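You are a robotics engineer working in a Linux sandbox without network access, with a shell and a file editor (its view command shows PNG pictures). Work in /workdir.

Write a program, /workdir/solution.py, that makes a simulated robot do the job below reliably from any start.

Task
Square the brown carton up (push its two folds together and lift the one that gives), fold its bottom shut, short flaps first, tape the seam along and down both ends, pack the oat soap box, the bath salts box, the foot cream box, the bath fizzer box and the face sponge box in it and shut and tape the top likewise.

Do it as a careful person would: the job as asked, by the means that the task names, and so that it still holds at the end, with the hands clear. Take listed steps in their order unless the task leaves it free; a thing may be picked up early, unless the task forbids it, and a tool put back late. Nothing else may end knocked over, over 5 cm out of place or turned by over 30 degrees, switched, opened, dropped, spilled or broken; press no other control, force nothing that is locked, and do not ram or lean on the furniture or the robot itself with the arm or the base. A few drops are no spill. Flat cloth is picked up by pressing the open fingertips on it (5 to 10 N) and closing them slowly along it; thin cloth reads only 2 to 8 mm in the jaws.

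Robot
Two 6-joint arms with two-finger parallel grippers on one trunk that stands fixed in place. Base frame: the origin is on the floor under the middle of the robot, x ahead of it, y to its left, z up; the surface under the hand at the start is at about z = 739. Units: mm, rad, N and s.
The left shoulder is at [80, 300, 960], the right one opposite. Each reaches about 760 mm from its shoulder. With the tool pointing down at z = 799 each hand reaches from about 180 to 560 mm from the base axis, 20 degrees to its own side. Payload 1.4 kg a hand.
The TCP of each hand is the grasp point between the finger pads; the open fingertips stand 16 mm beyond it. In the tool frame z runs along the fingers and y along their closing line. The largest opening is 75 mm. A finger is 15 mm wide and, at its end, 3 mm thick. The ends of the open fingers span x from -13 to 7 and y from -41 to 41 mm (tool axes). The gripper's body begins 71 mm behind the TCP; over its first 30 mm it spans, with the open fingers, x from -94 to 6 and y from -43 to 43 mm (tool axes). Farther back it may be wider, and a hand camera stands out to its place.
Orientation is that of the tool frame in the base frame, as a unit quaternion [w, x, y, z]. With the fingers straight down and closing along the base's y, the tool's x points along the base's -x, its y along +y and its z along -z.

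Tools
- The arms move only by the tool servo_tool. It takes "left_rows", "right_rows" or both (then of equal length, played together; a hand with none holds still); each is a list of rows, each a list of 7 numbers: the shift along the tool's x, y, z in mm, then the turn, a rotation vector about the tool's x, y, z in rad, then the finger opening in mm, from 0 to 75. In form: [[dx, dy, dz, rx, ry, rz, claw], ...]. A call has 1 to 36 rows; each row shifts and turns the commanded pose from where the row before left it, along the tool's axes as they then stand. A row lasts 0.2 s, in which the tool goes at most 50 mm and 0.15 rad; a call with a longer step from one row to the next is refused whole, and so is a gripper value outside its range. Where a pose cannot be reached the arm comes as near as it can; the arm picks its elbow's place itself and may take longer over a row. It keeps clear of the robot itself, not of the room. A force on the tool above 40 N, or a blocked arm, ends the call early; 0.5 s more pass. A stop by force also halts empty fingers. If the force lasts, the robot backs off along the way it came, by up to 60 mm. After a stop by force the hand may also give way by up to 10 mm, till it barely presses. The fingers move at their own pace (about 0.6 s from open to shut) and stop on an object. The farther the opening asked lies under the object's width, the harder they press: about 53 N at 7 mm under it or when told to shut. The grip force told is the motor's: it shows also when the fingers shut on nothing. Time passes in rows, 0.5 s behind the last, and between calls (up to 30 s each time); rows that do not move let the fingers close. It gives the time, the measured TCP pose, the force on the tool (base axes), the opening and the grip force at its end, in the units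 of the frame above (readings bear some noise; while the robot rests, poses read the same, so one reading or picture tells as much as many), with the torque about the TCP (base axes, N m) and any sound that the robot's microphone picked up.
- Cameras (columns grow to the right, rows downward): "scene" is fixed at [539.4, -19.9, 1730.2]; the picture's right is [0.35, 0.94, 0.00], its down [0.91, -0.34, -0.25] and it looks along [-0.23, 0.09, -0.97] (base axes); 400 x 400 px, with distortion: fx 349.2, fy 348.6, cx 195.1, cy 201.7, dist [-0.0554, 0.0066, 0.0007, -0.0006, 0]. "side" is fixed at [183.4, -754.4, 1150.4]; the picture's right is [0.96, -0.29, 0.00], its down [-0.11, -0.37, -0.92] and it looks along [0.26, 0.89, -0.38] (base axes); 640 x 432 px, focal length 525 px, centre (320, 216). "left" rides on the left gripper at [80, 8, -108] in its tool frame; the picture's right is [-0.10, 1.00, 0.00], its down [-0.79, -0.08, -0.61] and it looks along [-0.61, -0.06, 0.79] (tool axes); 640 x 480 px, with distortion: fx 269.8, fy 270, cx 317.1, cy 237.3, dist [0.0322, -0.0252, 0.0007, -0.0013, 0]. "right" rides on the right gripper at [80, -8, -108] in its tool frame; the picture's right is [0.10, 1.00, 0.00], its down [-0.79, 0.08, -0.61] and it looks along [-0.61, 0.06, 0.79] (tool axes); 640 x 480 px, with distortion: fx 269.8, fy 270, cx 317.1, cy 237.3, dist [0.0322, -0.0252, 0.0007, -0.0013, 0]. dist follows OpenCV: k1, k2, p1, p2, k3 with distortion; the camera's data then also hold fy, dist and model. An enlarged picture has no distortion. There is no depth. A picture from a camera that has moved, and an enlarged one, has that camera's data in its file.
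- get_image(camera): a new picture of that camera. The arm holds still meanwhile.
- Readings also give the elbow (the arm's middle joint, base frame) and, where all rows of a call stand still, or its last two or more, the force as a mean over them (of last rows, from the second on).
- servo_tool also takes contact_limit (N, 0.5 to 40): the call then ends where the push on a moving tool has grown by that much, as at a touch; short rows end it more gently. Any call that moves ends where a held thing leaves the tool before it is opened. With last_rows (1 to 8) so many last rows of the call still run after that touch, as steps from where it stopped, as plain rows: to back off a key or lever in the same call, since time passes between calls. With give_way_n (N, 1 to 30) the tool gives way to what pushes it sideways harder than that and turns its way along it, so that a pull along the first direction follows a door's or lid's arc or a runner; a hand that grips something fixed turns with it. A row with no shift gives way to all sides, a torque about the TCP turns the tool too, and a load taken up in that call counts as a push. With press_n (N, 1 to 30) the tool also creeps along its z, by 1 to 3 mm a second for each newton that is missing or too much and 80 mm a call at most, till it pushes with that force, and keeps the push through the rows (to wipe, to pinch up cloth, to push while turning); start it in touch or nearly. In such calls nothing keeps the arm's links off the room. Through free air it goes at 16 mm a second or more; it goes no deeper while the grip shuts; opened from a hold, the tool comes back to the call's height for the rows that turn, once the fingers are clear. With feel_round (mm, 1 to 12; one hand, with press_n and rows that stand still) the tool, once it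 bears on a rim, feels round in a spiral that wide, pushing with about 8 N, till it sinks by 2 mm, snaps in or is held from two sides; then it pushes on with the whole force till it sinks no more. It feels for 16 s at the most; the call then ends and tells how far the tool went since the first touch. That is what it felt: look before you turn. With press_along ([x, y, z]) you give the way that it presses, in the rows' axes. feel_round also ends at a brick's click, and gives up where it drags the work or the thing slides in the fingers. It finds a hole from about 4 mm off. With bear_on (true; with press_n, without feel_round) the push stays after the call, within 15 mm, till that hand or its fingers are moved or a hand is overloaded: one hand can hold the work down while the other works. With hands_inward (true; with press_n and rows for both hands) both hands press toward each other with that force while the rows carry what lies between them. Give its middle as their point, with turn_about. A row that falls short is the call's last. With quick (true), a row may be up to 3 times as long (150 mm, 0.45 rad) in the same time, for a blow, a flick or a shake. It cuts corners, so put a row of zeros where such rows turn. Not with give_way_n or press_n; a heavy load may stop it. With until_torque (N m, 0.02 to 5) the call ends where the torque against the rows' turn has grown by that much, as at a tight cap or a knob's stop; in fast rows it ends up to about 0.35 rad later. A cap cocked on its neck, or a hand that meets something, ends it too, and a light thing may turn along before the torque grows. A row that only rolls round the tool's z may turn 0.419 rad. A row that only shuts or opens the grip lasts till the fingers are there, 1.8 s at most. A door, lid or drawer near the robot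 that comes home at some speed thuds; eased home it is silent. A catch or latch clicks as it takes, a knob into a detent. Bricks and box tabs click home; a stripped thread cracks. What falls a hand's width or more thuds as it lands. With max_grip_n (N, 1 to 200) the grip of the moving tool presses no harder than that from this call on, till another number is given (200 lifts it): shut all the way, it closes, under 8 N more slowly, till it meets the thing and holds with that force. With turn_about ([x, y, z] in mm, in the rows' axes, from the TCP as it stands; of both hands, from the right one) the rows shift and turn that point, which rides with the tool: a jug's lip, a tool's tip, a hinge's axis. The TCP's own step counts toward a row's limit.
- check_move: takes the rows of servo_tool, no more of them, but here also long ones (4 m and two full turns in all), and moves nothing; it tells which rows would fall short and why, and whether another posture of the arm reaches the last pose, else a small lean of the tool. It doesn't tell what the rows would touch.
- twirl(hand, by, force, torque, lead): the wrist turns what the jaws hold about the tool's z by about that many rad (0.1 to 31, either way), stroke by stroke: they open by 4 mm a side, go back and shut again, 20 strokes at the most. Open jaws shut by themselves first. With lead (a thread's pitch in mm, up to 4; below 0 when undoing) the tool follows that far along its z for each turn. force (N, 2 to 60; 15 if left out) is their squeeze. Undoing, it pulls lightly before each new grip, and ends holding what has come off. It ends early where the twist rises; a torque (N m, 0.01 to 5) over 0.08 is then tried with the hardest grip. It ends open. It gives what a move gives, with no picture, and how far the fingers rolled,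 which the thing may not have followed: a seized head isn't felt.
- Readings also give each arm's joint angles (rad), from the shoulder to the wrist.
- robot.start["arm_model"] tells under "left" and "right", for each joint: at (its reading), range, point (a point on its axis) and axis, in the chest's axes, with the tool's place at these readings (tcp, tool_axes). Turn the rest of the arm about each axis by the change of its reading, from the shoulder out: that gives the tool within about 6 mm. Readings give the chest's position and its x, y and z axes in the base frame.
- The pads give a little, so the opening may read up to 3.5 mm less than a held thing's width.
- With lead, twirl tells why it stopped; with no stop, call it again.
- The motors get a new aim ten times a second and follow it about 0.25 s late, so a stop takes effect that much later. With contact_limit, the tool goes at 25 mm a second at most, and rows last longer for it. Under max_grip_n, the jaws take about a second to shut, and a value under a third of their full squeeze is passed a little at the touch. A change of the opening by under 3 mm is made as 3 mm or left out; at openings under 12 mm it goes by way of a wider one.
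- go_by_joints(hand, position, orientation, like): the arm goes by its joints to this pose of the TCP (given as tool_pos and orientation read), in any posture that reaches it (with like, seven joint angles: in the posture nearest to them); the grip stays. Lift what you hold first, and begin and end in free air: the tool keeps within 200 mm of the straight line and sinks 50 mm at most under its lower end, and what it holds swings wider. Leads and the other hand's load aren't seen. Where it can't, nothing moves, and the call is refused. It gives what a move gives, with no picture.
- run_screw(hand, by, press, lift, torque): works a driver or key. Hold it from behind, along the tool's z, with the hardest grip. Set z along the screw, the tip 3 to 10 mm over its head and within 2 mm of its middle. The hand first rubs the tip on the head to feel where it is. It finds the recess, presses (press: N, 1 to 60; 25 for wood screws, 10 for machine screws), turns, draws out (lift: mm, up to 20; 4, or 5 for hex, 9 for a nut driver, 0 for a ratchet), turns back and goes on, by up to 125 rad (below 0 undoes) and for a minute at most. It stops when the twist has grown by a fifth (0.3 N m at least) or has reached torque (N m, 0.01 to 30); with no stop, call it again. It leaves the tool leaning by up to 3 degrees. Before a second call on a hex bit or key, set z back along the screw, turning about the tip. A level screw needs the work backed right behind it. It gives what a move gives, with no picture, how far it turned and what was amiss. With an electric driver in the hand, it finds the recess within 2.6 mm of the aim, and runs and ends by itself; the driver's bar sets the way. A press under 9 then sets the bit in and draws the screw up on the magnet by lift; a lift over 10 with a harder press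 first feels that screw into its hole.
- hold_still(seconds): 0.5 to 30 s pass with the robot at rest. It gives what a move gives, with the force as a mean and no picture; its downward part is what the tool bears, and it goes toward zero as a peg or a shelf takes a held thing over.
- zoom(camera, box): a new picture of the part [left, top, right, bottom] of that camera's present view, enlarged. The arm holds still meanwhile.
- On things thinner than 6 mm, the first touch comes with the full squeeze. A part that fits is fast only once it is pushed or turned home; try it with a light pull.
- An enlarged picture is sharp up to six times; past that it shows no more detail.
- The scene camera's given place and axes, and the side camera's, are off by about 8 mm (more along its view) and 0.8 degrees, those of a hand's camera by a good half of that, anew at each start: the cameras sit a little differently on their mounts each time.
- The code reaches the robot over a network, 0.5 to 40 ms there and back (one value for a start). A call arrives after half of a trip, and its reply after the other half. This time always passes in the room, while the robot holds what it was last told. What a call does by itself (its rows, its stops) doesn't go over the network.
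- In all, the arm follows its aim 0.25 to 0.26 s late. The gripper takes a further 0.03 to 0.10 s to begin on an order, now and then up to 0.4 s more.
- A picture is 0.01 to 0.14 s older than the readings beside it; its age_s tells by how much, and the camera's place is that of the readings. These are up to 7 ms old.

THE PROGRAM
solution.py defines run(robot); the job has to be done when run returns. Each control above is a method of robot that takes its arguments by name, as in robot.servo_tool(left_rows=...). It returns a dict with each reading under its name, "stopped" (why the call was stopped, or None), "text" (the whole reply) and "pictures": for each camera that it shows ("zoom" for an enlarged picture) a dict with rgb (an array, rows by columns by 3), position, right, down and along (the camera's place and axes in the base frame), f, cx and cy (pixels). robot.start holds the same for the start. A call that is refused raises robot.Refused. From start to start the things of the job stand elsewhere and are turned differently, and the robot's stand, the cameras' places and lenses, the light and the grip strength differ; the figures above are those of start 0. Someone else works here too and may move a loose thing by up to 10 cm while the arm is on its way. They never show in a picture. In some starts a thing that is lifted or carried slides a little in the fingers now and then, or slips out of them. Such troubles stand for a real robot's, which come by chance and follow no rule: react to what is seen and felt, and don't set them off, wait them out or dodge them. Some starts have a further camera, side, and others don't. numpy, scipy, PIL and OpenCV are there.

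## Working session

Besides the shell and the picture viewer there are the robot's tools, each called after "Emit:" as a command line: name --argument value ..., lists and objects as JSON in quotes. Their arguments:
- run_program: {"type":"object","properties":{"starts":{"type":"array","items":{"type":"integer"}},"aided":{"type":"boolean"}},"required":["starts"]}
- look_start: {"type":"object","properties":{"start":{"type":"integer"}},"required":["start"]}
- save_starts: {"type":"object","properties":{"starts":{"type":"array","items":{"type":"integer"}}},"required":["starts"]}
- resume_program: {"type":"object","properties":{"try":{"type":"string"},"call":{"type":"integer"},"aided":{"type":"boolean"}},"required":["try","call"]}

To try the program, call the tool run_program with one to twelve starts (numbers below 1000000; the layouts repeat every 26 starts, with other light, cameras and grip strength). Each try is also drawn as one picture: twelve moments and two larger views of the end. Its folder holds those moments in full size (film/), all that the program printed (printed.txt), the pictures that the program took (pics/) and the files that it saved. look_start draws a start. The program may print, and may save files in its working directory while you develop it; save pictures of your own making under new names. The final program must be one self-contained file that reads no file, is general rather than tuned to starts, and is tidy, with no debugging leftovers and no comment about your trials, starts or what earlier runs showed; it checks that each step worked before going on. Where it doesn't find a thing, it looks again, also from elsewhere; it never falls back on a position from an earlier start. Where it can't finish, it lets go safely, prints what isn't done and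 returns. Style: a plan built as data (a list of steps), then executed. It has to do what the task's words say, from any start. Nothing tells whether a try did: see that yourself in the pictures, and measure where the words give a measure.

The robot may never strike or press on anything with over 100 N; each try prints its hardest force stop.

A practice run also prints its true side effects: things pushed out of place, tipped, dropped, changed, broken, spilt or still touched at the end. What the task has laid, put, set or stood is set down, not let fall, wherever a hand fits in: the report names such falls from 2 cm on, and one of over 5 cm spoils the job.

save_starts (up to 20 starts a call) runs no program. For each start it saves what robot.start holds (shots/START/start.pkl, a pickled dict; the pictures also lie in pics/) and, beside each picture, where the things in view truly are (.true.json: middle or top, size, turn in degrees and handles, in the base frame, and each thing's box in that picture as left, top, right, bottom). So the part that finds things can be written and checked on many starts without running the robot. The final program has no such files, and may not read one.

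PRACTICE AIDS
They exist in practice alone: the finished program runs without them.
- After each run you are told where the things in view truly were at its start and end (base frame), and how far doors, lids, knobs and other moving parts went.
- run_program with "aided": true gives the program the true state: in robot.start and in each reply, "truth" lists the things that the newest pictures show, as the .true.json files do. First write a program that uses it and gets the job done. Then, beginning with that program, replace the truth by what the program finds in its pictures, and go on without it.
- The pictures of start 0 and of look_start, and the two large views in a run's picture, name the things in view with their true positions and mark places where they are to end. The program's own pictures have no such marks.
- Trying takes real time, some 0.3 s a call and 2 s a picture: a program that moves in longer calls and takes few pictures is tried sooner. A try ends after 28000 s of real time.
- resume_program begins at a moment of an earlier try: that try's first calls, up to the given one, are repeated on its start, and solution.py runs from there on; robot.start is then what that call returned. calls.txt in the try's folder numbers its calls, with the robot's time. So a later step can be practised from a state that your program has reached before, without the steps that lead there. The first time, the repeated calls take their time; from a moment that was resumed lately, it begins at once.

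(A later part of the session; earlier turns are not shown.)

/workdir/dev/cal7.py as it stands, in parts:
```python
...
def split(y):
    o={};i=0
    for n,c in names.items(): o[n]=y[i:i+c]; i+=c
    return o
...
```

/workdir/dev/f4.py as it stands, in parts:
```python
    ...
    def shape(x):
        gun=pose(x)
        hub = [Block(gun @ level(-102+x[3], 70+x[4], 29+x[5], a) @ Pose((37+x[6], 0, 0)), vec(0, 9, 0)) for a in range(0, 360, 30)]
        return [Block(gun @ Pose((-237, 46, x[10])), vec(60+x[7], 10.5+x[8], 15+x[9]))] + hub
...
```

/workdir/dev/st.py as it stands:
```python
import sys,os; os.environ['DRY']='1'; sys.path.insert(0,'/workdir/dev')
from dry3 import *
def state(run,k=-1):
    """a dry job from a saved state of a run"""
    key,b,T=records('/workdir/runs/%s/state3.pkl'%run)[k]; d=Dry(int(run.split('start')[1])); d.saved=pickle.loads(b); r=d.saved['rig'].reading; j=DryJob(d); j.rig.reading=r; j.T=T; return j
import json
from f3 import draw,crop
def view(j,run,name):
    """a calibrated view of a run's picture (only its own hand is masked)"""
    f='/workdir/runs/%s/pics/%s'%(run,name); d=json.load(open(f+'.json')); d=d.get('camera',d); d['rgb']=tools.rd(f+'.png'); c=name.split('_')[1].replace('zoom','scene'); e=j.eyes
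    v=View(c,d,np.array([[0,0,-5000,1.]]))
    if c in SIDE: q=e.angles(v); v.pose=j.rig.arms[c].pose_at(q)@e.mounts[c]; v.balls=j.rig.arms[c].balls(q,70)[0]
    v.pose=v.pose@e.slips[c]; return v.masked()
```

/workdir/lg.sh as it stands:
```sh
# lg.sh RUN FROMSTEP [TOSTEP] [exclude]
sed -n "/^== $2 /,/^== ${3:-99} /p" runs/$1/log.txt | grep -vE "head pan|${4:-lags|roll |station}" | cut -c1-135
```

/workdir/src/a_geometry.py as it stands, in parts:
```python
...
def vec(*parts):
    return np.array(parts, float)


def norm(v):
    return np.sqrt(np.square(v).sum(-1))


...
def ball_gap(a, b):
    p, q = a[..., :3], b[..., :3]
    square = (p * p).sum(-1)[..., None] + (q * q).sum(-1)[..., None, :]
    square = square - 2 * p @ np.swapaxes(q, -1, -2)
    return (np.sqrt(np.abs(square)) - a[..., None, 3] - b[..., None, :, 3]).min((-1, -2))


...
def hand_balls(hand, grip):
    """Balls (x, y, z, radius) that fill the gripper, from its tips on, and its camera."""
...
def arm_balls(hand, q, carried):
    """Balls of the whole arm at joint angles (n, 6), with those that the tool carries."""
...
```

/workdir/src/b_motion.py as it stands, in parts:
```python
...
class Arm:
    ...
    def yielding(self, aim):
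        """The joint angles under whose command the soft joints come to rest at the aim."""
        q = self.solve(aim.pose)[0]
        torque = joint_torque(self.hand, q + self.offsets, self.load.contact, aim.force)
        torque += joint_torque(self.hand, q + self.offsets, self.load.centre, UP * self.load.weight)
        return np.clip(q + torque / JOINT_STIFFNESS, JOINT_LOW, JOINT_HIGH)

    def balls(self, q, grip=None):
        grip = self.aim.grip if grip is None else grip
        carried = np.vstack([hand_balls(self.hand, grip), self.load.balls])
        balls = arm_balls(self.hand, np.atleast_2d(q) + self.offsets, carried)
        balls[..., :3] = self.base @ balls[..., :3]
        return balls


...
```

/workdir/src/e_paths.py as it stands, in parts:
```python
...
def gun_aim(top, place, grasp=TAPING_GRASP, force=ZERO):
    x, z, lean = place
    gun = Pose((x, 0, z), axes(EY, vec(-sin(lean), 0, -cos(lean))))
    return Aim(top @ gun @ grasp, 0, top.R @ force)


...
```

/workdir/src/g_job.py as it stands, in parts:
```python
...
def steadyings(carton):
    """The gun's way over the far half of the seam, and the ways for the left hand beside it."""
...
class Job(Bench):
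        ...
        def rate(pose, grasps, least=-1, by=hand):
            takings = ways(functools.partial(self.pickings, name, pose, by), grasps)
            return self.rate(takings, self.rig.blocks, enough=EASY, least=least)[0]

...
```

```bash
cd /workdir && for s in 132 145; do sh lg.sh 122_start$s 18 19 "lags|saw tape|out of" | cut -c1-150; done; grep -h "steadying the" runs/122_start{130,134}/log.txt; grep -c "meet the other" runs/11[69]_*/log.txt | grep -v ":0"
```

```text
== 18 tape the top seam (1537 s, #796)
  station 0.25 (440 -134 117 0) 
  steadying the carton 0.26 (88 [-0.8  0.4 -0.5]) 
  grip  ([-1. -1. -2.] 21.8 57.9) 
  load  (6 0.5 -1.1 0.9) 
  holding the flaps 0.41 (35) 
#808 held L e[-9  9 -6] F[ 0  1 17] w50 R e[-1 -2  1] F[ 0  0 -4] w22 c[ 441 -135  788] az117 w89 th89.6 fb90 lb90 kt90 ft90 lt90
  load  (0.2 0.7 0 -0.1) 
  roll  (-122,2,-48R -122,3,-37R -122,1,-21 -122,0,-9R -129,-2,-2 -136,0,-3) 
  load  (-0.4 -0.1 0 0) 
  roll  (-100,4,12R -91,-2,12 -70,-1,12R -52,-1,12R -28,-1,12R -10,0,12R -2,-4,19 -5,0,26) 
  load  (-0 -0.1 0 -0.3) 
  roll  (-18,2,12R -5,0,12R 11,3,12R 33,1,11R 51,1,11R 69,2,10R 86,-1,10R 106,-1,9R 105,-3,14 104,-2,26) 
  steady  [-2. -1.  4.] 
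  load  (0 0.4 0 0.6) 
  roll  (124,0,-10R 124,0,-20R 124,0,-35 124,0,-47R 131,-2,-51 135,0,-49) 
  cut  () 
#868 cut L e[-2  1 -1] F[-1 -1 15] w0 R e[  4  -1 -61] F[ 0  0 -5] w22 c[ 440 -134  789] az117 w90 th89.6 kb90 fb90 lb90 kt90 ft90 lt90
  load  (0.5 1.1 0 0) 
   saw carton 440,-134 az117 sk-0.4 f90,90,90,90 q63,57 | err 0,0,3 a0.4 sk-0.4 f90,90,90,90
  tape  [100.  99.  98. 100.  97.  99. 101. 109. 103. 105. 109.  nan  nan  75.  68.] 
== 19 put the tape gun (1682 s, #892)
== 18 tape the top seam (1498 s, #775)
  station 0.17 (462 -123 123 18) 
  slide 0.30 (462,-122/122 [117.   0.  10.] ((25 36 0) (65 31 213))) 
   saw carton 463,-119 az121 sk-0.5 f86,48,88,47 q64 | err -1,1,2 a-0.1 sk-0.5 f88,47,88,46
  station 0.21 (463 -119 122 0) 
  steadying the carton 0.21 (88 [-0.8  0.4 -0.5]) 
  grip  ([-0. -1.  1.] 21.8 59.1) 
  load  (6.1 0.7 -5.9 2.2) 
  holding the flaps 0.35 (35) 
#802 held L e[-7 13 -5] F[-1  1 19] w49 R e[-3 -1 -2] F[ 1  0 -4] w22 c[ 464 -120  785] az122 w88 th89.5 fb90 lb90 kt90 ft90 lt90
  load  (0.3 0.5 0 0.5) 
  roll  (-121,1,-49R -121,3,-39R -120,1,-21 -120,-1,-8R -130,-3,-1 -136,1,-4) 
  load  (3.8 0.8 0 -1.1) 
  roll  (-99,5,11R -92,-3,11 -71,-1,11R -50,0,10R -31,1,11R -10,-1,11R -3,-3,16 -6,-1,27) 
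  load  (0.1 0.5 0 -0) 
  roll  (-16,5,11 -7,-3,10 16,-1,10R 33,3,10R 49,2,10R 68,1,9R 86,-2,9R 105,-2,8R 103,-4,16 104,-3,26) 
  steady  [-1.  0.  2.] 
  load  (0.2 0.8 0 0.1) 
  roll  (124,2,-12R 124,0,-20 125,-1,-36R 124,-1,-47R 130,-2,-51 137,-2,-48) 
  cut  () 
#862 cut L e[7 3 1] F[ 1  1 16] w0 R e[  4  -1 -66] F[ 0  0 -5] w22 c[ 464 -118  784] az123 w87 th89.4 kb90 fb90 lb90 kt90 ft90 lt90 rt
  load  (0 1.5 0 -0) 
   saw carton 462,-120 az122 sk-0.7 f90,90,90,90 q58,54 | err -2,-1,2 a-0.4 sk-0.6 f90,90,90,90
  tape  [45. 40. 43. 45. 43. 41. 42. 47. 55. 61. 70. nan nan 83. 81.] 
== 19 put the tape gun (1666 s, #886)
  steadying the carton 0.33 (50 [-0.6  0.6 -0.5]) 
  steadying the carton 0.34 (88 [-0.8  0.4 -0.5]) 
  steadying the carton 0.10 (50 [-0.1  0.5 -0.9]) 
  steadying the carton 0.09 (88 [-0.8  0.4 -0.5]) 
runs/116_start104/log.txt:2
runs/119_start122/log.txt:3
```

```bash
cd /workdir && sed -n '/^class Spy/,/^class Dev/p' dev/devjob.py dev/*spy*.py 2>/dev/null | grep -n "heard" | cut -c1-260; grep -n "heard" dev/devjob.py dev/lib*.py 2>/dev/null | cut -c1-200 | head -3; python3 - <<'E'
import cv2,numpy as np
I=[cv2.imread('/workdir/runs/122_start%d/film.png'%n) for n in (132,145)]; print(I[0].shape)
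h=I[0].shape[0]; cv2.imwrite('/workdir/v/a.png',cv2.resize(np.vstack([i[int(h*.58):] for i in I]),None,fx=.8,fy=.8))
E
```

```text
(1000, 1280, 3)
```

View /workdir/v/a.png

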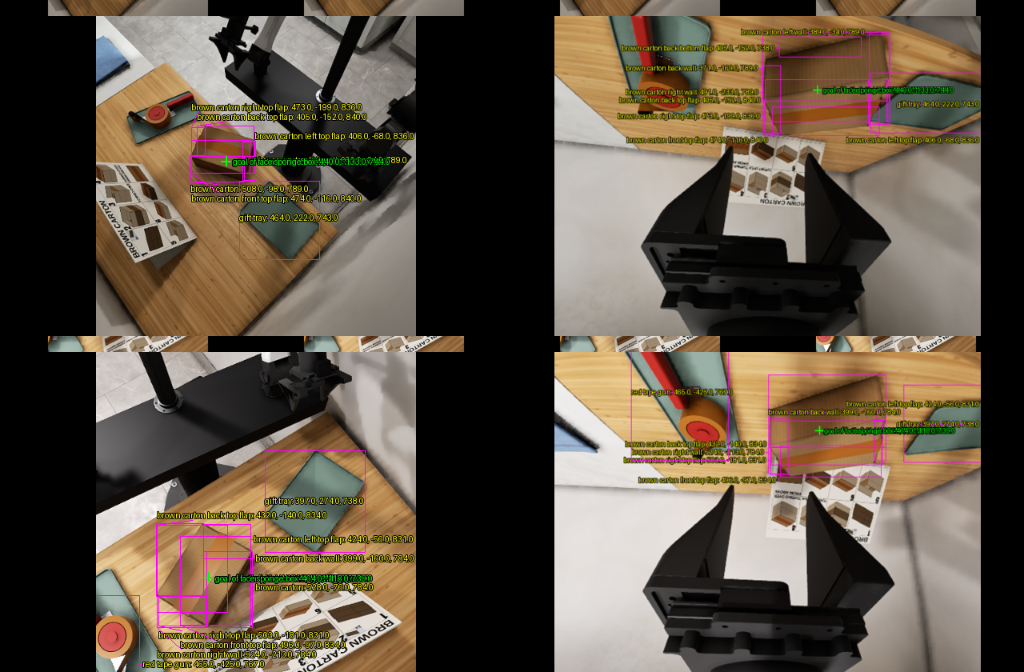

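```bash
cd /workdir/dev && sed -n '/^def arm_balls/,/^def /p' ../src/a_geometry.py | head -24; cat > tear.py <<'E'
from st import *
for run,k in [('122_start132',19),('122_start145',19),('122_start130',19),('122_start134',19),('122_start128',19),('122_start129',19),('122_start141',19),('122_start153',19),('122_start132',7),('122_start145',7),('122_start130',7),('122_start134',7)]:
    j=state(run,k); c=j.carton; rig=j.rig; L,R=rig.arms['left'],rig.arms['right']
    txt=open('/workdir/runs/%s/log.txt'%run).read().split('== %d '%(k-1))[1].split('\n==')[0]
    m=re.findall(r'steadying the carton (\S+) \((\d+) \[(.*?)\]',txt)[-1]; z=vec(*map(float,m[2].split()))
    w=steadyings(c)[1]; w=w._replace(options=[o for o in w.options if o[0]==int(m[1]) and norm(o[1][:,2]-z)<.12]); e,o,p=j.rate(w)
    R.load=GUN; la=p['left'][-1]; out=[]
    for z in (-48,-16,10,45,70):
        ra=gun_aim(c.top,(np.interp(z,(-48,45),(138,150)),z,56)); R.load=GUN; qr=R.yielding(ra); R.load=NO_LOAD
        A=arm_balls('left',L.yielding(la)[None],hand_balls('left',0))[0]; B=arm_balls('right',qr[None],hand_balls('right',22))[0]
        D=norm(A[:,None,:3]-B[None,:,:3])-A[:,None,3]-B[None,:,3]; i=np.unravel_index(D.argmin(),D.shape)
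        A2=L.balls(L.yielding(la),0)[0]; B2=R.balls(qr,22)[0]
        out.append('%d/%d(%d,%d)'%(D.min(),ball_gap(A2[None],B2[None])[0],*i))
    print(run,k,m[:2],'%.2f'%e,'GUARD' if 'meet the other' in txt else '',*out)
E
python3 tear.py
```

```text
def arm_balls(hand, q, carried):
    """Balls of the whole arm at joint angles (n, 6), with those that the tool carries."""
    p, R, (shoulder, elbow, pitch, wrist, over, out) = forward(hand, q)
    links = [(shoulder + (elbow - shoulder) * t, 40) for t in np.linspace(0.3, 1, 5)]
    links += [(elbow + (pitch - elbow) * t + 55 * (1 - t) * over, 36) for t in np.linspace(0, 1, 8)]
    links += [(wrist + 45 * out, 30), (wrist + 68 * out, 31),
              (pitch + (wrist - pitch) / 3 + 25 * out, 28)]
    centres = np.concatenate([p[:, None] + carried[:, :3] @ np.swapaxes(R, 1, 2),
                              np.stack([c for c, _ in links], 1)], 1)
    radii = np.concatenate([carried[:, 3], [r for _, r in links]])
    return np.dstack([centres, np.broadcast_to(radii, centres.shape[:2])])
122_start132 19 ('0.26', '88') 0.27 GUARD 42/61(65,0) 27/44(64,0) 18/29(63,0) 7/12(63,0) 2/4(62,1)
122_start145 19 ('0.21', '88') 0.24 GUARD 47/58(64,0) 36/46(64,0) 24/36(63,0) 16/25(62,0) 11/17(62,1)
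122_start130 19 ('0.34', '88') 0.34 GUARD 58/58(65,0) 46/48(64,0) 39/39(63,0) 32/30(62,0) 27/26(62,1)
122_start134 19 ('0.09', '88') -0.00 GUARD 56/60(64,0) 42/40(64,0) 30/29(55,37) 12/13(55,37) 7/9(56,29)
122_start128 19 ('0.36', '88') 0.37  67/59(64,0) 59/52(63,0) 55/46(62,0) 49/41(62,1) 44/36(61,1)
122_start129 19 ('0.36', '70') 0.35  62/61(64,0) 53/53(63,0) 47/48(62,0) 42/42(61,0) 38/40(61,1)
122_start141 19 ('0.28', '88') 0.27  54/59(64,0) 43/49(64,0) 36/41(63,0) 30/34(62,0) 25/30(62,1)
122_start153 19 ('0.16', '50') 0.16  83/88(54,29) 78/78(54,29) 67/76(56,0) 47/57(56,1) 40/45(56,1)
122_start132 7 ('0.31', '50') 0.28  68/81(64,0) 51/64(63,0) 37/52(63,0) 27/43(62,0) 25/39(62,0)
122_start145 7 ('0.21', '50') 0.16  140/142(56,0) 127/129(61,0) 115/120(61,0) 104/111(60,0) 98/106(60,0)
122_start130 7 ('0.33', '50') 0.29  94/91(63,0) 86/86(63,0) 84/82(62,0) 82/80(62,1) 83/80(61,1)
122_start134 7 ('0.10', '50') 0.10  136/138(35,1) 141/148(63,0) 135/141(62,0) 131/137(62,0) 131/135(61,0)
```

```bash
cd /workdir/dev && sed -i "s/hand_balls('right',22)/hand_balls('right',75)/; s/R.balls(qr,22)/R.balls(qr,75)/" tear.py && python3 tear.py; cd ..; grep -h -B2 "meet the other" runs/116_start104/log.txt runs/119_start122/log.txt | cut -c1-140
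```

```text
122_start132 19 ('0.26', '88') 0.27 GUARD 33/51(64,0) 21/39(64,0) 14/29(63,0) 12/10(62,0) 4/4(56,37)
122_start145 19 ('0.21', '88') 0.24 GUARD 38/50(64,0) 29/40(63,0) 26/36(63,0) 23/22(62,0) 11/14(56,29)
122_start130 19 ('0.34', '88') 0.34 GUARD 50/51(64,0) 45/44(63,0) 39/41(63,0) 37/29(62,0) 32/25(56,29)
122_start134 19 ('0.09', '88') -0.00 GUARD 45/54(64,0) 36/40(63,0) 29/29(63,0) 12/10(55,29) 5/2(55,29)
122_start128 19 ('0.36', '88') 0.37  66/56(63,0) 60/52(63,0) 57/50(62,0) 48/47(55,29) 48/38(61,1)
122_start129 19 ('0.36', '70') 0.35  56/57(63,0) 52/51(62,0) 47/49(62,0) 46/49(61,0) 44/43(61,1)
122_start141 19 ('0.28', '88') 0.27  48/53(64,0) 42/46(63,0) 39/43(63,0) 36/37(62,0) 30/31(62,1)
122_start153 19 ('0.16', '50') 0.16  79/84(53,29) 73/77(54,29) 65/71(55,1) 47/56(55,1) 35/46(56,1)
122_start132 7 ('0.31', '50') 0.28  50/65(64,0) 37/52(63,0) 29/45(63,0) 29/44(62,0) 35/46(62,0)
122_start145 7 ('0.21', '50') 0.16  127/136(62,0) 111/120(61,0) 102/111(61,0) 97/104(60,0) 95/101(60,0)
122_start130 7 ('0.33', '50') 0.29  88/87(63,0) 85/86(63,0) 86/87(62,0) 85/82(62,1) 82/77(61,1)
122_start134 7 ('0.10', '50') 0.10  136/142(63,0) 129/136(63,0) 127/131(62,0) 127/131(62,0) 130/132(61,0)
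  load  (-0.1 0.3 0 -0.1) 
  roll  (125,1,-13R 125,0,-20 125,0,-35R 125,0,-48R 131,-1,-51 137,-1,-48) 
  >> right hand out of reach, approached as far as the arm can: row 1 (row 1: the arm would meet the other arm; short by 3.0 mm and 0.0 rad)
--
  cut  (snap) 
#847 cut L e[-4  4 -3] F[-2  2 17] w0 R e[  1   0 -18] F[ 0  0 -5] w22 c[ 454 -105  796] az123 w89 th89.2 kb90 lb90 kt90 ft90 lt90 rt90
  >> left hand out of reach, approached as far as the arm can: row 1 (row 1: the arm would meet the other arm; short by 18.0 mm and 0.052 ra
--
  load  (-0.3 0.9 0 -0.1) 
  roll  (124,4,-11 124,0,-21R 124,-1,-35 124,-1,-47R 130,-3,-54 139,-4,-49) 
  >> right hand out of reach, approached as far as the arm can: row 7 (row 7: the arm would meet the other arm; short by 6.0 mm and 0.0 rad)
  >> right hand out of reach, approached as far as the arm can: row 1 (row 1: the arm would meet the other arm; short by 13.0 mm and 0.0 rad
  >> right hand out of reach, approached as far as the arm can: row 1 (row 1: the arm would meet the other arm; short by 13.0 mm and 0.0 rad
```

```bash
cd /workdir && ls && wc -l src/*.py && mkdir -p old/src128 && cp src/*.py old/src128/ && cat src/g_job.py
```

```text
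__pycache__
at.sh
build.py
cal
dev
dry.sh
dryl.sh
drysum.py
dsum.sh
go.sh
last.sh
lg.sh
near.py
old
peek.py
pics
pn.sh
resumes.txt
runs
shots
solution.py
src
start0
tools.py
v
   209 src/a_geometry.py
   354 src/b_motion.py
   236 src/c_vision.py
   447 src/d_find.py
   271 src/e_paths.py
   272 src/f_bench.py
   723 src/g_job.py
  2512 total
from f_bench import *

# ---------------------------------------------------------------- the ways to do each thing

SWINGS = sorted(range(-72, 73, 12), key=abs)
INWARD = [R for R in TURNS if R[1, 2] > 0.45 + 0.4 * min(0, R[0, 2]) and R[2, 2] < -0.4]
SLANTS = sorted(itertools.product(range(-60, 61, 15), (0, 10, -10, 20, -20), (0, 12, -12, 24, -24)),
                key=lambda slant: np.abs(slant) @ (1, 4, 3))
# A fingertip holds on an upright wall with its flat side, but not with its end.
BEARINGS = [(lean, tilt, roll + flip) for tilt, roll in ((36, 0), (31, 33), (31, -33), (25, 50), (25, -50))
            for lean in (25, 45, 5, 65) for flip in (0, 180)]
# Dragging fingertips bend and roll by this much before the flat carton follows.
BACKLASH = 9
GUN_GRASPS = [gun_grasp(lean, flip) for lean in (0, 15, 30, 42, 52) for flip in (1, -1)]
GUN = load("tape gun", None, TAPING_GRASP)


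def slidings(course, point, out, force):
    """The ways for each hand to lead the carton through some states."""
    body, poses = course[0].bounds(), [carton.pose for carton in course]
    return [Ways(functools.partial(sliding, body, poses, h, point + s * out * (body.half + 3), s * out, force), BEARINGS)
            for h, s in SIDE.items()]


def draggings(course, point, out, force):
    """The ways for each hand to drag the flat carton by its upper face."""
    body, poses = course[0].bounds(), [carton.pose for carton in course]
    return [ways(functools.partial(sliding, body, poses, h, point + s * out, -EY, force),
                 (10, 25, 40), [0], (0, 75, -75)) for h, s in SIDE.items()]


def squarings(carton, trays):
    """The ways for each hand to take its fold, by some aims of its path."""
    def outline(hand, *option):
        return {hand: [aim for k, aim in enumerate(squaring(carton, trays, hand, *option)) if k in (0, 1, 3, 6, 9)]}
    return [ways(functools.partial(outline, h), (0, -along, along), (42, 36, 30), (0.2, 0, 0.4, 0.6))
            for h, along in (("left", 16), ("right", 10))]


def reachings(carton):
    return ways(lambda hand, swing: standing(carton, None, hand, swing, 1 if swing > 0 else -1), SIDE, SWINGS)


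def creasings(carton, *flaps):
    """The ways to crease each of some flaps, if it still needs that."""
    return [ways(functools.partial(creasing, carton, k), SIDE, SWINGS, (1, -1), (0, 22, -22, 44, -44))
            for k in flaps if carton.flaps[k] < 14]


def short_foldings(carton):
    """The ways to crease each flap, and to press them with each hand alone and with both together."""
    one = functools.cache(functools.partial(short_folding, carton))
    left, right = (ways(functools.partial(one, h), (15, 30, 0, 40), (0, 15 * s, 30 * s)) for h, s in SIDE.items())
    return [left, right, *creasings(carton, 0, 2), together(left, right)]


def long_foldings(carton, side):
    return ways(functools.partial(long_folding, carton, side), (0, 45, -45, 80, -80), SIDE, ROOFS)


def holdings(carton):
    right = [gun_aim(carton.top, place) for place in (READY, *STRIP[1][:2])]
    return ways(lambda lean: {"right": right, "left": holding(carton, lean)["left"][::2]}, (35, 25, 45), load=GUN)


def steadyings(carton):
    """The gun's way over the far half of the seam, and the ways for the left hand beside it."""
    right = [gun_aim(carton.top, place) for place in (*STRIP[2][:2], *STRIP[3][:2], TEAR)]

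    def both(along, R):
        left = steadying(carton.top, along, R)["left"]
        return {"right": right, "left": left[:1] * 2 + left[-1:] * 3}
    return [ways(lambda: {"right": right}, load=GUN), ways(both, (50, 70, 88), INWARD, load=GUN)]


def tapings(carton):
    alone, steadied = steadyings(carton)
    return [alone, holdings(carton), steadied]


def closings(carton):
    half_shut = carton.bent(1, 45)
    return [*tapings(carton), long_foldings(carton, 1), long_foldings(half_shut, -1),
            *creasings(carton, 1), *creasings(half_shut, 3)]


def rolled(carton):
    """The carton as it rolls a quarter turn over its far foot edge."""
    bounds = carton.bounds()
    corner = np.sign((np.cross(UP, carton.pose.R[:, 0]) + UP) @ carton.pose.R) * (0, 1, 1)
    edge = bounds.pose @ Pose(-corner * bounds.half)
    return [carton._replace(pose=edge @ Pose(ZERO, turn(EX, a)) @ edge.inverse() @ carton.pose)
            for a in range(0, 91, 15)]


def rollings(carton):
    """The fingertips lift it just clear of the table by points on the near side, between which it swings."""
    R, course = carton.pose.R, rolled(carton)
    course[1:-1] = [state._replace(pose=state.pose + 10 * UP) for state in course[1:-1]]
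    return slidings(course, np.cross(UP, R[:, 0]) @ R * (0, 55, 36) - 5 * UP @ R, EX, 6)


def spreadings(carton):
    return ways(functools.partial(spreading, carton, -1), (0, -10, 10, -18), (0, 180), (20, 0))


def placings(carton):
    return [ways(functools.partial(placing, carton, GIFTS[name] / 2, slot, 35 * bool(slot.under)),
                 (12, 5, 0), (0, -8), (0, 180), (20, 0)) for name, slot in SLOTS.items()] + [spreadings(carton)]


# ---------------------------------------------------------------- the job

class Job(Bench):
    """The steps. Each does what is still missing of its goal, and raises Failed if it falls short."""

    fold_height, aside = 9, 0

    def approach(self, paths):
        """Bring the hands to the first aims of their paths, and an idle one out of the way."""
        rig = self.rig
        for h in SIDE:
            if h not in paths and not rig.arms[h].load.weight:
                rig.park(h)
        for h, path in paths.items():
            if h == "left" and "right" in paths and rig.gaps(h, rig.arms[h].solve(path[0].pose)[0], 0, rig.blocks).min() < 30:
                rig.park("right")
            rig.travel(h, path[0])

    def follow(self, paths, first=1, last=None, **options):
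        self.rig.move({h: path[first:last] for h, path in paths.items()}, **options)

    def let_go(self):
        """Bring the hands clear, and put what they hold back where it lay."""
        self.rig.withdraw()
        for h, arm in self.rig.arms.items():
            if arm.load.weight:
                self.set_down(h, self.place(arm.load.names[0]))
        self.rig.park()

    # ------------------------------------------------------------ moving things

    def carry(self, both, options, states):
        """Lead the carton between two fingertips; on the way it may come to be in any of some states."""
        paths = {h: way.make(*option)[h] for h, way, option in zip(SIDE, both, options)}
        self.approach(paths)
        self.guesses += states
        self.chosen = options
        self.rig.lead({h: path[1:-2] for h, path in paths.items()}, 12)
        self.note("lags", option=self.rig.lags[3 - len(paths["left"]):])  # DEV
        self.follow(paths, -2, speed=12)

    def leading(self, carton, last, least):
        """The ease of sliding the carton to a pose, and the ways and options of two fingertips that do it."""
        leadings = draggings if carton.is_flat else slidings
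        if carton.is_flat:
            last = carton.pose.toward(last, 1 + BACKLASH / max(BACKLASH, apart(carton.pose, last)))
            force, grips = 5, [(vec(x, -3, along), (140 - x) * EX) for x in (25, 65) for along in (0, 35, -35)]
        else:
            force, z = (6 + len(self.packed) / 2, 10) if carton.below else (2 + carton.flaps[0] / 22, -22)
            grips = [(vec(0, along, z), s * EX) for along in (0, 35, -35) for s in (1, -1)]
            if abs(carton.pose.R[2, 2]) > 0.9:
                grips += [(vec(along, 0, z), s * EY) for along in (0, 60, -60) for s in (1, -1)]
        rough, fine = carton.course(last, 4), carton.course(last, 1 + int(apart(carton.pose, last) / 25))
        rooms = [self.room(state.bounds(), overhang=55) for state in rough]
        room = min(rooms[1:]) - min(0, rooms[0] + 5)
        best = least, None
        for point, out in grips:
            ease, options = min(0.32, 0.2 + room / 60) - norm(point) / 600, []
            for way in leadings(rough, point, out, force):
                if ease > best[0] and (rough[2].pose.R @ out)[1] > 0:
                    rated, option, _ = self.rate(way, ["table"], enough=0.28, least=best[0])
                    ease, options = min(ease, rated), [*options, option]
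            if options and ease > best[0]:
                best = ease, (leadings(fine + fine[-1:], point, out, force), options)
        return best

    def slide(self, goal):
        """Slide the carton to a goal, or to a stage from where another grip leads on; tells whether it could."""
        carton, last = self.carton, goal
        best, grip = self.leading(carton, goal, 0)
        for out, swing in itertools.product((0, 45, 90), (0.5, 0.3, 0.7, 0, 1)):
            if best > 0.17:
                break
            stage = Pose((carton.pose.p + goal.p) / 2 + out * EX, carton.pose.toward(goal, swing).R)
            ease, first = self.leading(carton, stage, best)
            if first:
                ease = min(ease, self.leading(carton._replace(pose=stage), goal, best or 0.01)[0])
            if ease > best:
                best, grip, last = ease, first, stage
        if not grip:
            return False
        self.note("slide", ease=best, option=(last, grip[0][0].make.args[3], grip[1]))  # DEV
        self.carry(*grip, [carton.at(state.pose) for state in carton.course(last, 2)[:0:-1]])
        self.expect(carton.at(last))
        self.see_carton()
        return True

    def bring(self, needs, *space, enough=None):
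        """Move the carton to where the hands can best do what is needed, or can do it easily enough."""
        for slides in range(5):
            if enough and all(self.rate(need, enough=enough)[0] >= enough for need in needs(self.carton)):
                return
            goal = self.station(self.carton, needs, *space)
            if apart(goal.pose, self.carton.pose) < 1 + 8 * slides or not self.slide(goal.pose):
                return

    def pickings(self, name, pose, hand, grasp):
        """Down to a thing, with the fingers open round it, and canted a little where the arm is too short."""
        blocks, arm, tool = self.rig.blocks, self.rig.arms[hand], pose @ grasp
        wide = min(75, 20 + 2 * np.abs(grasp.R[:, 1]) @ blocks[name].half) if name in GIFTS else 60
        way = UP - 0.5 * tool.R[:, 2] * (1, 1, 0)
        short = 0.05 - joints(hand, arm.base.inverse() @ (tool + 70 * way), arm.reach)[1]
        if short > 0:
            tool = tool @ Pose(ZERO, turn(EX, min(13, 34 * short) * round(tool.R[:, 1] @ leaning(hand, tool.p, 0)[:, 0])))
        near = [Block(block.pose + -6 * UP * other.endswith("tray"), block.half)
                for other, block in blocks.items() if other not in (name, "handle")]
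        return {hand: [Aim(tool + up * way, round(wide), ZERO, near) for up in (70, 32, 0)]}

    def take(self, name, hand, grasp):
        """Go down to a thing while it is seen to lie still, grip it and lift it."""
        rig, still = self.rig, 0
        for _ in range(9):
            before, half = self.place(name), rig.blocks[name].half
            over, *down = self.pickings(name, before, hand, grasp)[hand]
            if rig.ease({hand: [over, *down]}, (*rig.blocks, "other arm")) < -0.2:
                raise Failed("the %s has been moved out of the hand's reach" % name)
            if apart(over.pose, rig.arms[hand].aim.pose) > 30 + 20 * still:
                self.approach({hand: [over]})
            if still > (name in GIFTS):
                break
            if still:
                rig.move({hand: down[0]}, 12)
            rig.wait(0.5)
            seen = self.see(name, [self.eyes.look(hand)])
            turns = range(0, 360, 90 if half[0] == half[1] else 180) if name in GIFTS else [0]
            self.mark(name, min((seen @ level(0, 0, 0, yaw) for yaw in turns), key=lambda pose: apart(pose, before)))
            still = still + 1 if norm(seen.p - before.p) < 4 + 2 * still else 0
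        lag = rig.steer(hand, down, 12)
        if lag[2] < -10:
            raise Failed("the fingers do not get down to the " + name)
        rig.grip(hand, 0, SLOTS[name].squeeze if name in GIFTS else 200)
        self.note("grip", option=(lag, rig.width(hand), rig.reading[hand + "_grasp_force"]))  # DEV
        rig.arms[hand].load = load(name, half, squared(grasp))
        thickness = 2 * half[np.abs(grasp.R[:, 1]).argmax()] if name in GIFTS else 22
        if (not -5 < rig.width(hand) - thickness < 3 + apart(down[-1].pose, before @ squared(grasp)) / 3
                or not self.see_load(hand, True) and (name in GIFTS or grasp is TAPING_GRASP)):
            self.release(hand, over.grip)
            raise Failed("the fingers have missed the " + name)
        is_free = rig.gaps(hand, rig.arms[hand].solve(over.pose)[0], 0, rig.blocks).min() > 5
        rig.move({hand: Aim((over if is_free else down[0]).pose, 0)}, 15)

    def release(self, hand, opening):
        self.rig.arms[hand].load = NO_LOAD
        self.rig.grip(hand, opening, 16)
        self.rig.grip(hand, opening)

    def set_down(self, hand, pose):
        rig, arm = self.rig, self.rig.arms[hand]
        name = arm.load.names[0]
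        self.approach({hand: [Aim(self.pickings(name, pose, hand, arm.load.grasp)[hand][0].pose, 0)]})
        self.see_load(hand)
        over, _, low = self.pickings(name, pose, hand, arm.load.grasp)[hand]
        rig.steer(hand, [Aim(low.pose + z * UP, 0) for z in (40, 26, 14)], 15, np.inf)
        arm.load = NO_LOAD
        self.mark(name, pose)
        try:
            rig.shift(hand, rig.lag(hand, low) * UP - 3 * UP, speed=4, rest=1)
        finally:
            self.release(hand, low.grip)
        rig.move({hand: over})
        self.see(name, [self.eyes.look(hand), self.eyes.look("scene", pose.p)])

    def relay(self, name, hand, grasps, places, later, least=-0.2):
        """Move a thing to one of some places, if the hand that needs it can take it there in a later grasp."""
        def rate(pose, grasps, least=-1, by=hand):
            takings = ways(functools.partial(self.pickings, name, pose, by), grasps)
            return self.rate(takings, self.rig.blocks, enough=EASY, least=least)[0]

        eases = np.minimum([rate(self.place(name), [grasp]) for grasp in grasps], 0.1)
        likely = [k for k in np.argsort(-eases, kind="stable")[:4 if name in GIFTS else 10] if eases[k] >= -0.15]
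        best, choice = least, None
        for place in places:
            then = rate(place, later, best, PACKER if name in GIFTS else "right")
            for k in likely if then > best else ():
< truncated lines 321-457 >
...iled("a flap has not been creased")

    def fold_short(self):
        self.bring(short_foldings)
        self.crease(0)
        self.crease(2)
        self.bring(short_foldings)
        _, paths = self.choose("the short flaps", short_foldings(self.carton)[-1])
        self.approach(paths)
        self.follow(paths, speed=10)
        self.note("in", snap=None)  # DEV
        self.rig.wait(15)
        self.rig.move({h: [Aim(aim.pose, 0) for aim in path[-2:2:-1]] for h, path in paths.items()}, 15)
        self.expect(self.carton._replace(flaps=(90, 0, 90, 0)))
        self.rig.move({h: Aim(arm.aim.pose + 60 * UP, 0) for h, arm in self.rig.arms.items()})
        self.see_carton()
        if min(self.carton.flaps[::2]) < 81:
            raise Failed("a short flap does not stay down")

    def fold_long(self):
        self.bring(closings)
        for k in (1, 3):
            self.crease(k)
            if self.carton.flaps[k] < 34:
                _, paths = self.choose("a long flap", long_foldings(self.carton, 2 - k))
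                self.approach(paths)
                self.follow(paths, 1, -2, speed=10, rest=1)
                self.note("long", snap=None)  # DEV
                self.follow(paths, -2, -1, speed=10)
                self.rig.wait(10)
                self.follow(paths, -1, speed=14)
                self.expect(self.carton.bent(k, 45))
                self.see_carton()
            if self.carton.flaps[k] < 34:
                raise Failed("a long flap has not been folded")

    def turn_over(self):
        if not self.carton.below:
            self.expect(Carton(self.carton.pose @ Pose(ZERO, turn(EX, 180)), below=90, skew=-self.carton.skew))
        while not self.carton.is_upright and self.carton.pose.R[2, 1] > -0.9:
            self.bring(lambda carton: [*rollings(carton), reachings(rolled(carton)[-1])], lambda carton: rolled(carton)[::6])
            first, last = rolled(self.carton)[::6]
            both, others = rollings(first), [first.moved((last.pose.p - first.pose.p) * (1, 1, 0)), rolled(last)[-1]]
            self.carry(both, [self.choose("turning the carton over", way)[0] for way in both], [last, *others])
            self.expect(last, first, *others)
            self.see_carton()
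            if abs(self.carton.pose.R[2, 2] - first.pose.R[2, 2]) < 0.5:
                raise Failed("the carton has not rolled over")
        self.stand(lambda carton: [*placings(carton), *short_foldings(carton)])

    # ------------------------------------------------------------ taping

    def turn_gun(self):
        """Lay the gun crosswise, unless the wrist can already take it the right way round."""
        def has_room(gun):
            (head, handle), own = gun_blocks(gun).values(), ("tape gun", "handle", "tape tray")
            return min(self.room(head, own), self.room(handle, own, 200)) > 22

        as_it_lies = ways(lambda: self.pickings("tape gun", self.gun, "right", TAPING_GRASP))
        if self.rate(as_it_lies, self.rig.blocks)[0] < -0.12:
            guns = (foot @ Pose(-part) for part in (HEEL, HUB * (1, 1, 0))
                    for foot in self.spots("tape gun", vec(27, 24, 29), self.gun @ (part - 25 * EY)))
            self.relay("tape gun", "right", GUN_GRASPS, filter(has_room, guns), [TAPING_GRASP])

    def return_gun(self):
        homes = [self.gun_home @ level(*HUB, yaw) @ Pose(-HUB - back * EX) for back in (0, 15) for yaw in (0, 8, -8)]
        self.relay("tape gun", "right", GUN_GRASPS, homes, GUN_GRASPS)
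        if apart(self.gun @ Pose(HUB), self.gun_home @ Pose(HUB)) > 50:
            raise Failed("the tape gun is not at its place")

    def hold(self):
        """Press the long flaps shut with the left hand."""
        paths = holding(self.carton, *self.choose("holding the flaps", holdings(self.carton), enough=EASY)[0])
        self.approach(paths)
        self.follow(paths, speed=10, rest=2)
        self.note("held", snap=None)  # DEV
        if self.rig.lag("left", paths["left"][-1])[2] < -14:
            raise Failed("the long flaps do not shut")

    def roll(self, stroke):
        """Press the roller on and run it along a stroke; tells whether tape was heard to come off."""
        rig, top, normal = self.rig, self.carton.top @ Pose(self.aside * EY), stroke.normal
        first, last, off = vec(*stroke.first), vec(*stroke.last), vec(normal[0], normal[2], 0)
        press, trim, heard = 5.5 + 1.5 * normal[2], ZERO, len(rig.sounds)
        legs = np.linspace(first, last, 2 + int(norm((last - first)[:2]) / 22 + 0.5))
        self.see_load("right")
        grasp = rig.arms["right"].load.grasp
        o = []  # DEV
        for place, force in ((first + (24, 10, 0) * off, 0), (first, 1), *((leg, press) for leg in legs),
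                             (last + 2 * off, 0), (last + 12 * off, 0)):
            aim = gun_aim(top, place, grasp, -force * normal)
            n = len(rig.sounds)  # DEV
            rig.move({"right": aim._replace(pose=aim.pose + top.R @ trim)}, 7, rest=1)
            lag = rig.lag("right", aim) @ top.R
            trim = np.clip(trim + 0.7 * (lag - normal * (lag @ normal) * (force > 0)), -20, 20)
            o.append("%d,%d,%d" % tuple(((place[0], 0, place[1]) - lag).round()) + "".join(w[0].upper() for w in rig.sounds[n:]))  # DEV
        self.note("roll", option=o[2:])  # DEV
        return rig.sounds[heard:].count("rip") >= len(legs) - 2

    def lay_strip(self, stroke):
        for self.aside in self.aside + vec(0, -16, 16):
            if self.roll(stroke):
                return
        raise Failed("the tape does not stick")

    def tape(self):
        self.bring(tapings)
        rig, top = self.rig, self.carton.top

        def gun_at(place):
            return gun_aim(top, place, rig.arms["right"].load.grasp)

        steady = steadying(top, *self.choose("steadying the carton", steadyings(self.carton)[1])[0])
        self.turn_gun()
        self.take("tape gun", "right", TAPING_GRASP)
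        self.hold()
        self.aside = 0
        self.guesses = [self.carton._replace(flaps=(90, angle) * 2) for angle in (90, 45)]
        rig.travel("right", gun_at(READY))
        self.lay_strip(STRIP[0])
        rig.move({"right": gun_at((-134, 42, 5))}, 10)
        self.lay_strip(STRIP[1])
        rig.shift("left", 60 * UP, speed=12)
        rig.travel("left", steady["left"][0])
        self.lay_strip(STRIP[2])
        rig.move({"right": gun_at((150, 24, 56))}, 10)
        lag = rig.steer("left", steady["left"][1:], 10)
        self.note("steady", option=lag @ top.R)  # DEV
        self.lay_strip(STRIP[3])
        heard = len(rig.sounds)
        for lift in (0, 25, 50):
            if "snap" not in rig.sounds[heard:]:
                rig.move({"right": gun_at(TEAR + lift * EY)}, 15)
        self.note("cut", option=rig.sounds[heard:], snap=None)  # DEV
        rig.move({"left": steady["left"][1::-1]}, 12)
        self.set_down("right", self.gun)
        views = self.eyes.watch(self.carton.pose.p)
        self.see_carton(views)
        bare = bare_spots(views, self.carton)
        self.note("tape", option=100 * bare_spots.contrasts)  # DEV
        if bare:
            raise Failed("the tape is missing in %d places" % bare)
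        self.expect(self.carton._replace(flaps=(90,) * 4))

    # ------------------------------------------------------------ packing

    def make_ready(self, enough=0.15):
        """Move the open carton to where the packing hand reaches into it."""
        self.bring(placings, enough=enough)

    def packings(self, name):
        box, hand, slot, base = self.rig.blocks[name], PACKER, SLOTS[name], self.base(name)

        def whole(lean, tilt, facing, yaw, entry):
            half = np.abs(turn(UP, facing) @ box.half)
            picked = self.pickings(name, box.pose, hand, gift_grasp(box.half, slot, facing, tilt))
            return {hand: picked[hand][::2] + placing(self.carton, half, slot, base, lean, tilt, yaw, entry)[hand]}
        return ways(whole, (12, 5, 0), (0, -8), facings(box.half), (0, 180), (20, 0))

    def fetch(self, name, least):
        """Set a box that is hard to reach down where the packing hand can take it from above."""
        pose, half = self.rig.blocks[name]
        hand, wish = (PACKER, vec(400, 260, 0)) if pose.p[1] > -40 else (OTHER[PACKER], vec(420, 40, 0))
        grasps = [gift_grasp(half, SLOTS[name], facing, *slant) for slant in SLANTS for facing in facings(half)]
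        self.relay(name, hand, grasps, self.spots(name, half, wish), grasps[:len(facings(half))], least)

    @contextlib.contextmanager
    def reaching_in(self, path):
        """Go to the start of a path into the carton and, whatever happens on it, come back the same way."""
        self.approach({PACKER: path})
        try:
            yield
        finally:
            passed = [aim for aim in path[:0:-1] if aim.pose.p[2] > self.rig.pose(PACKER).p[2]]
            self.rig.move({PACKER: [Aim(aim.pose) for aim in passed + path[:1]]}, 20)

    def lower(self, path, slack):
        """Follow a path down into the carton, a little to either side if something is in the way."""
        self.rig.steer(PACKER, path[:-2], 14)
        for across in (0, 4, -4, 7, -7):
            down = shifted(path[-2:], across * self.carton.pose.R[:, 1])
            lag = self.rig.steer(PACKER, [down[0], *down], 14)
            self.note("low", option=lag)  # DEV
            if lag[2] > -slack:
                return
        raise Failed("something is in the way in the carton")

    def pack(self, name):
        rig, hand = self.rig, PACKER
        self.make_ready(-0.05)
        ease = self.rate(self.packings(name), rig.blocks, least=-0.25, enough=0.05)[0]
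        if ease < 0.05:
            self.fetch(name, ease + 0.05)
        (_, tilt, facing, *_), paths = self.choose("packing the " + name, self.packings(name), rig.blocks, 0.12)
        over, _, *path = paths[hand]
        grasp = gift_grasp(rig.blocks[name].half, SLOTS[name], facing, tilt)
        self.take(name, hand, grasp)
        with self.reaching_in(path):
            self.see_load(hand)
            self.lower(shifted(path, path[-1].pose.R @ (grasp.inverse().p - rig.arms[hand].load.centre)), 9)
            self.release(hand, over.grip - 13)
            rig.move({hand: [Aim(aim.pose) for aim in path[-2:0:-1]]}, 14)
            self.see_packed(name, np.abs(turn(UP, facing) @ rig.blocks[name].half), [self.eyes.look(hand)])
            self.note("placed", inside=1)  # DEV

    def gap(self):
        """Where the free strip along the middle of the carton's floor begins and ends."""
        faces = {SLOTS[name].side: pose.p[1] - SLOTS[name].side * half[np.abs(pose.R[1]).argmax()]
                 for name, (pose, half) in self.packed.items()}
        return faces.get(-1, -24), faces.get(1, 24)

    def spread(self):
        """Open the fingers in the middle of the carton, which slides the boxes to the walls."""
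        rig, hand = self.rig, PACKER
        self.make_ready(-0.05)
        option, paths = self.choose("the gap in the carton", spreadings(self.carton), enough=0.15)
        path = paths[hand]
        with self.reaching_in(path):
            for pushes in range(4):
                rig.move({hand: path[1]}, 14, rest=1)
                views = [self.eyes.look(hand)]
                for name, (pose, half) in self.packed.items():
                    self.see_packed(name, half[np.abs(pose.R).argmax(1)], views)
                self.note("spread", inside=1, option=self.gap())  # DEV
                if np.ptp(self.gap()) > 42 and pushes:
                    return
                across = np.mean(self.gap())
                self.lower(spreading(self.carton, across, *option)[hand][2:], 5.5)
                rig.move({hand: [Aim(path[-1].pose + (1 - t) * across * self.carton.pose.R[:, 1], 39 * t)
                                 for t in (0.35, 0.55, 0.75, 0.88, 1)]}, rest=3)
                rig.move({hand: [Aim(aim.pose, 20) for aim in path[:1:-1]]}, 14)
            raise Failed("the gap between the boxes is too narrow")

    # ------------------------------------------------------------ carrying the plan out

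    def recover(self, things):
        """After a failure, bring the hands clear and see how things stand."""
        self.let_go()
        if self.carton:
            self.see_carton()
            for name in things:
                if name in GIFTS:
                    self.see_lost(name)
                    if self.packed and name not in self.packed and not SLOTS[name].under:
                        self.spread()
                else:
                    self.see_gun()

    def remoteness(self, name):
        return max(500, norm((self.place(name).p - SHOULDER)[:2]))

    def attempt(self, step):
        self.rig.doubted, self.rig.berth, self.chosen = (), Rig.berth, []
        things = sorted((name for name in step.things if name not in self.packed), key=self.remoteness)[:1]
        for tries in range(6):
            try:
                if tries:
                    self.recover(things)
                if not self.packed.keys() & things:
                    step.action(self, *GIFTS.keys() & things)
                return True
            except Failed as trouble:
                print("%s: %s" % (step.goal, trouble))
                self.rig.doubted += tuple(map(str, self.chosen))
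                self.note("failed", failed=1)  # DEV
        return False


Step = namedtuple("Step", "goal action things", defaults=((),))
Step.__doc__ = "Of several things, a step handles the handiest that is not yet packed."
OUTER_BOXES = ["bath salts box", "oat soap box"]


def shutting(end):
    return [Step("fold the short %s flaps in" % end, Job.fold_short),
            Step("fold the long %s flaps over them" % end, Job.fold_long),
            Step("tape the %s seam along and down both ends" % end, Job.tape, ["tape gun"])]


PLAN = [Step("find the things on the table", Job.survey),
        Step("push the carton's folds together and lift the one that gives", Job.unfold),
        Step("square the carton up", Job.square),
        Step("stand it with its bottom up", Job.stand),
        *shutting("bottom"),
        Step("turn the carton over", Job.turn_over),
        Step("bring it within reach", Job.make_ready),
        Step("pack the bath salts box or the oat soap box", Job.pack, OUTER_BOXES),
        Step("slide it to the wall", Job.spread),
        Step("pack the other of those two", Job.pack, OUTER_BOXES),
        Step("slide it to the other wall", Job.spread),
        *(Step("pack the " + name, Job.pack, [name]) for name in SLOTS if name not in OUTER_BOXES),
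        *shutting("top"),
        Step("put the tape gun back", Job.return_gun, ["tape gun"])]


def run(robot):
    job = Job(robot)
    for k, step in enumerate(PLAN):
        if not job.attempt(step):
            print("Not done: " + "; ".join(step.goal for step in PLAN[k:]))
            break
    job.attempt(Step("bring the hands clear", Job.let_go))
```

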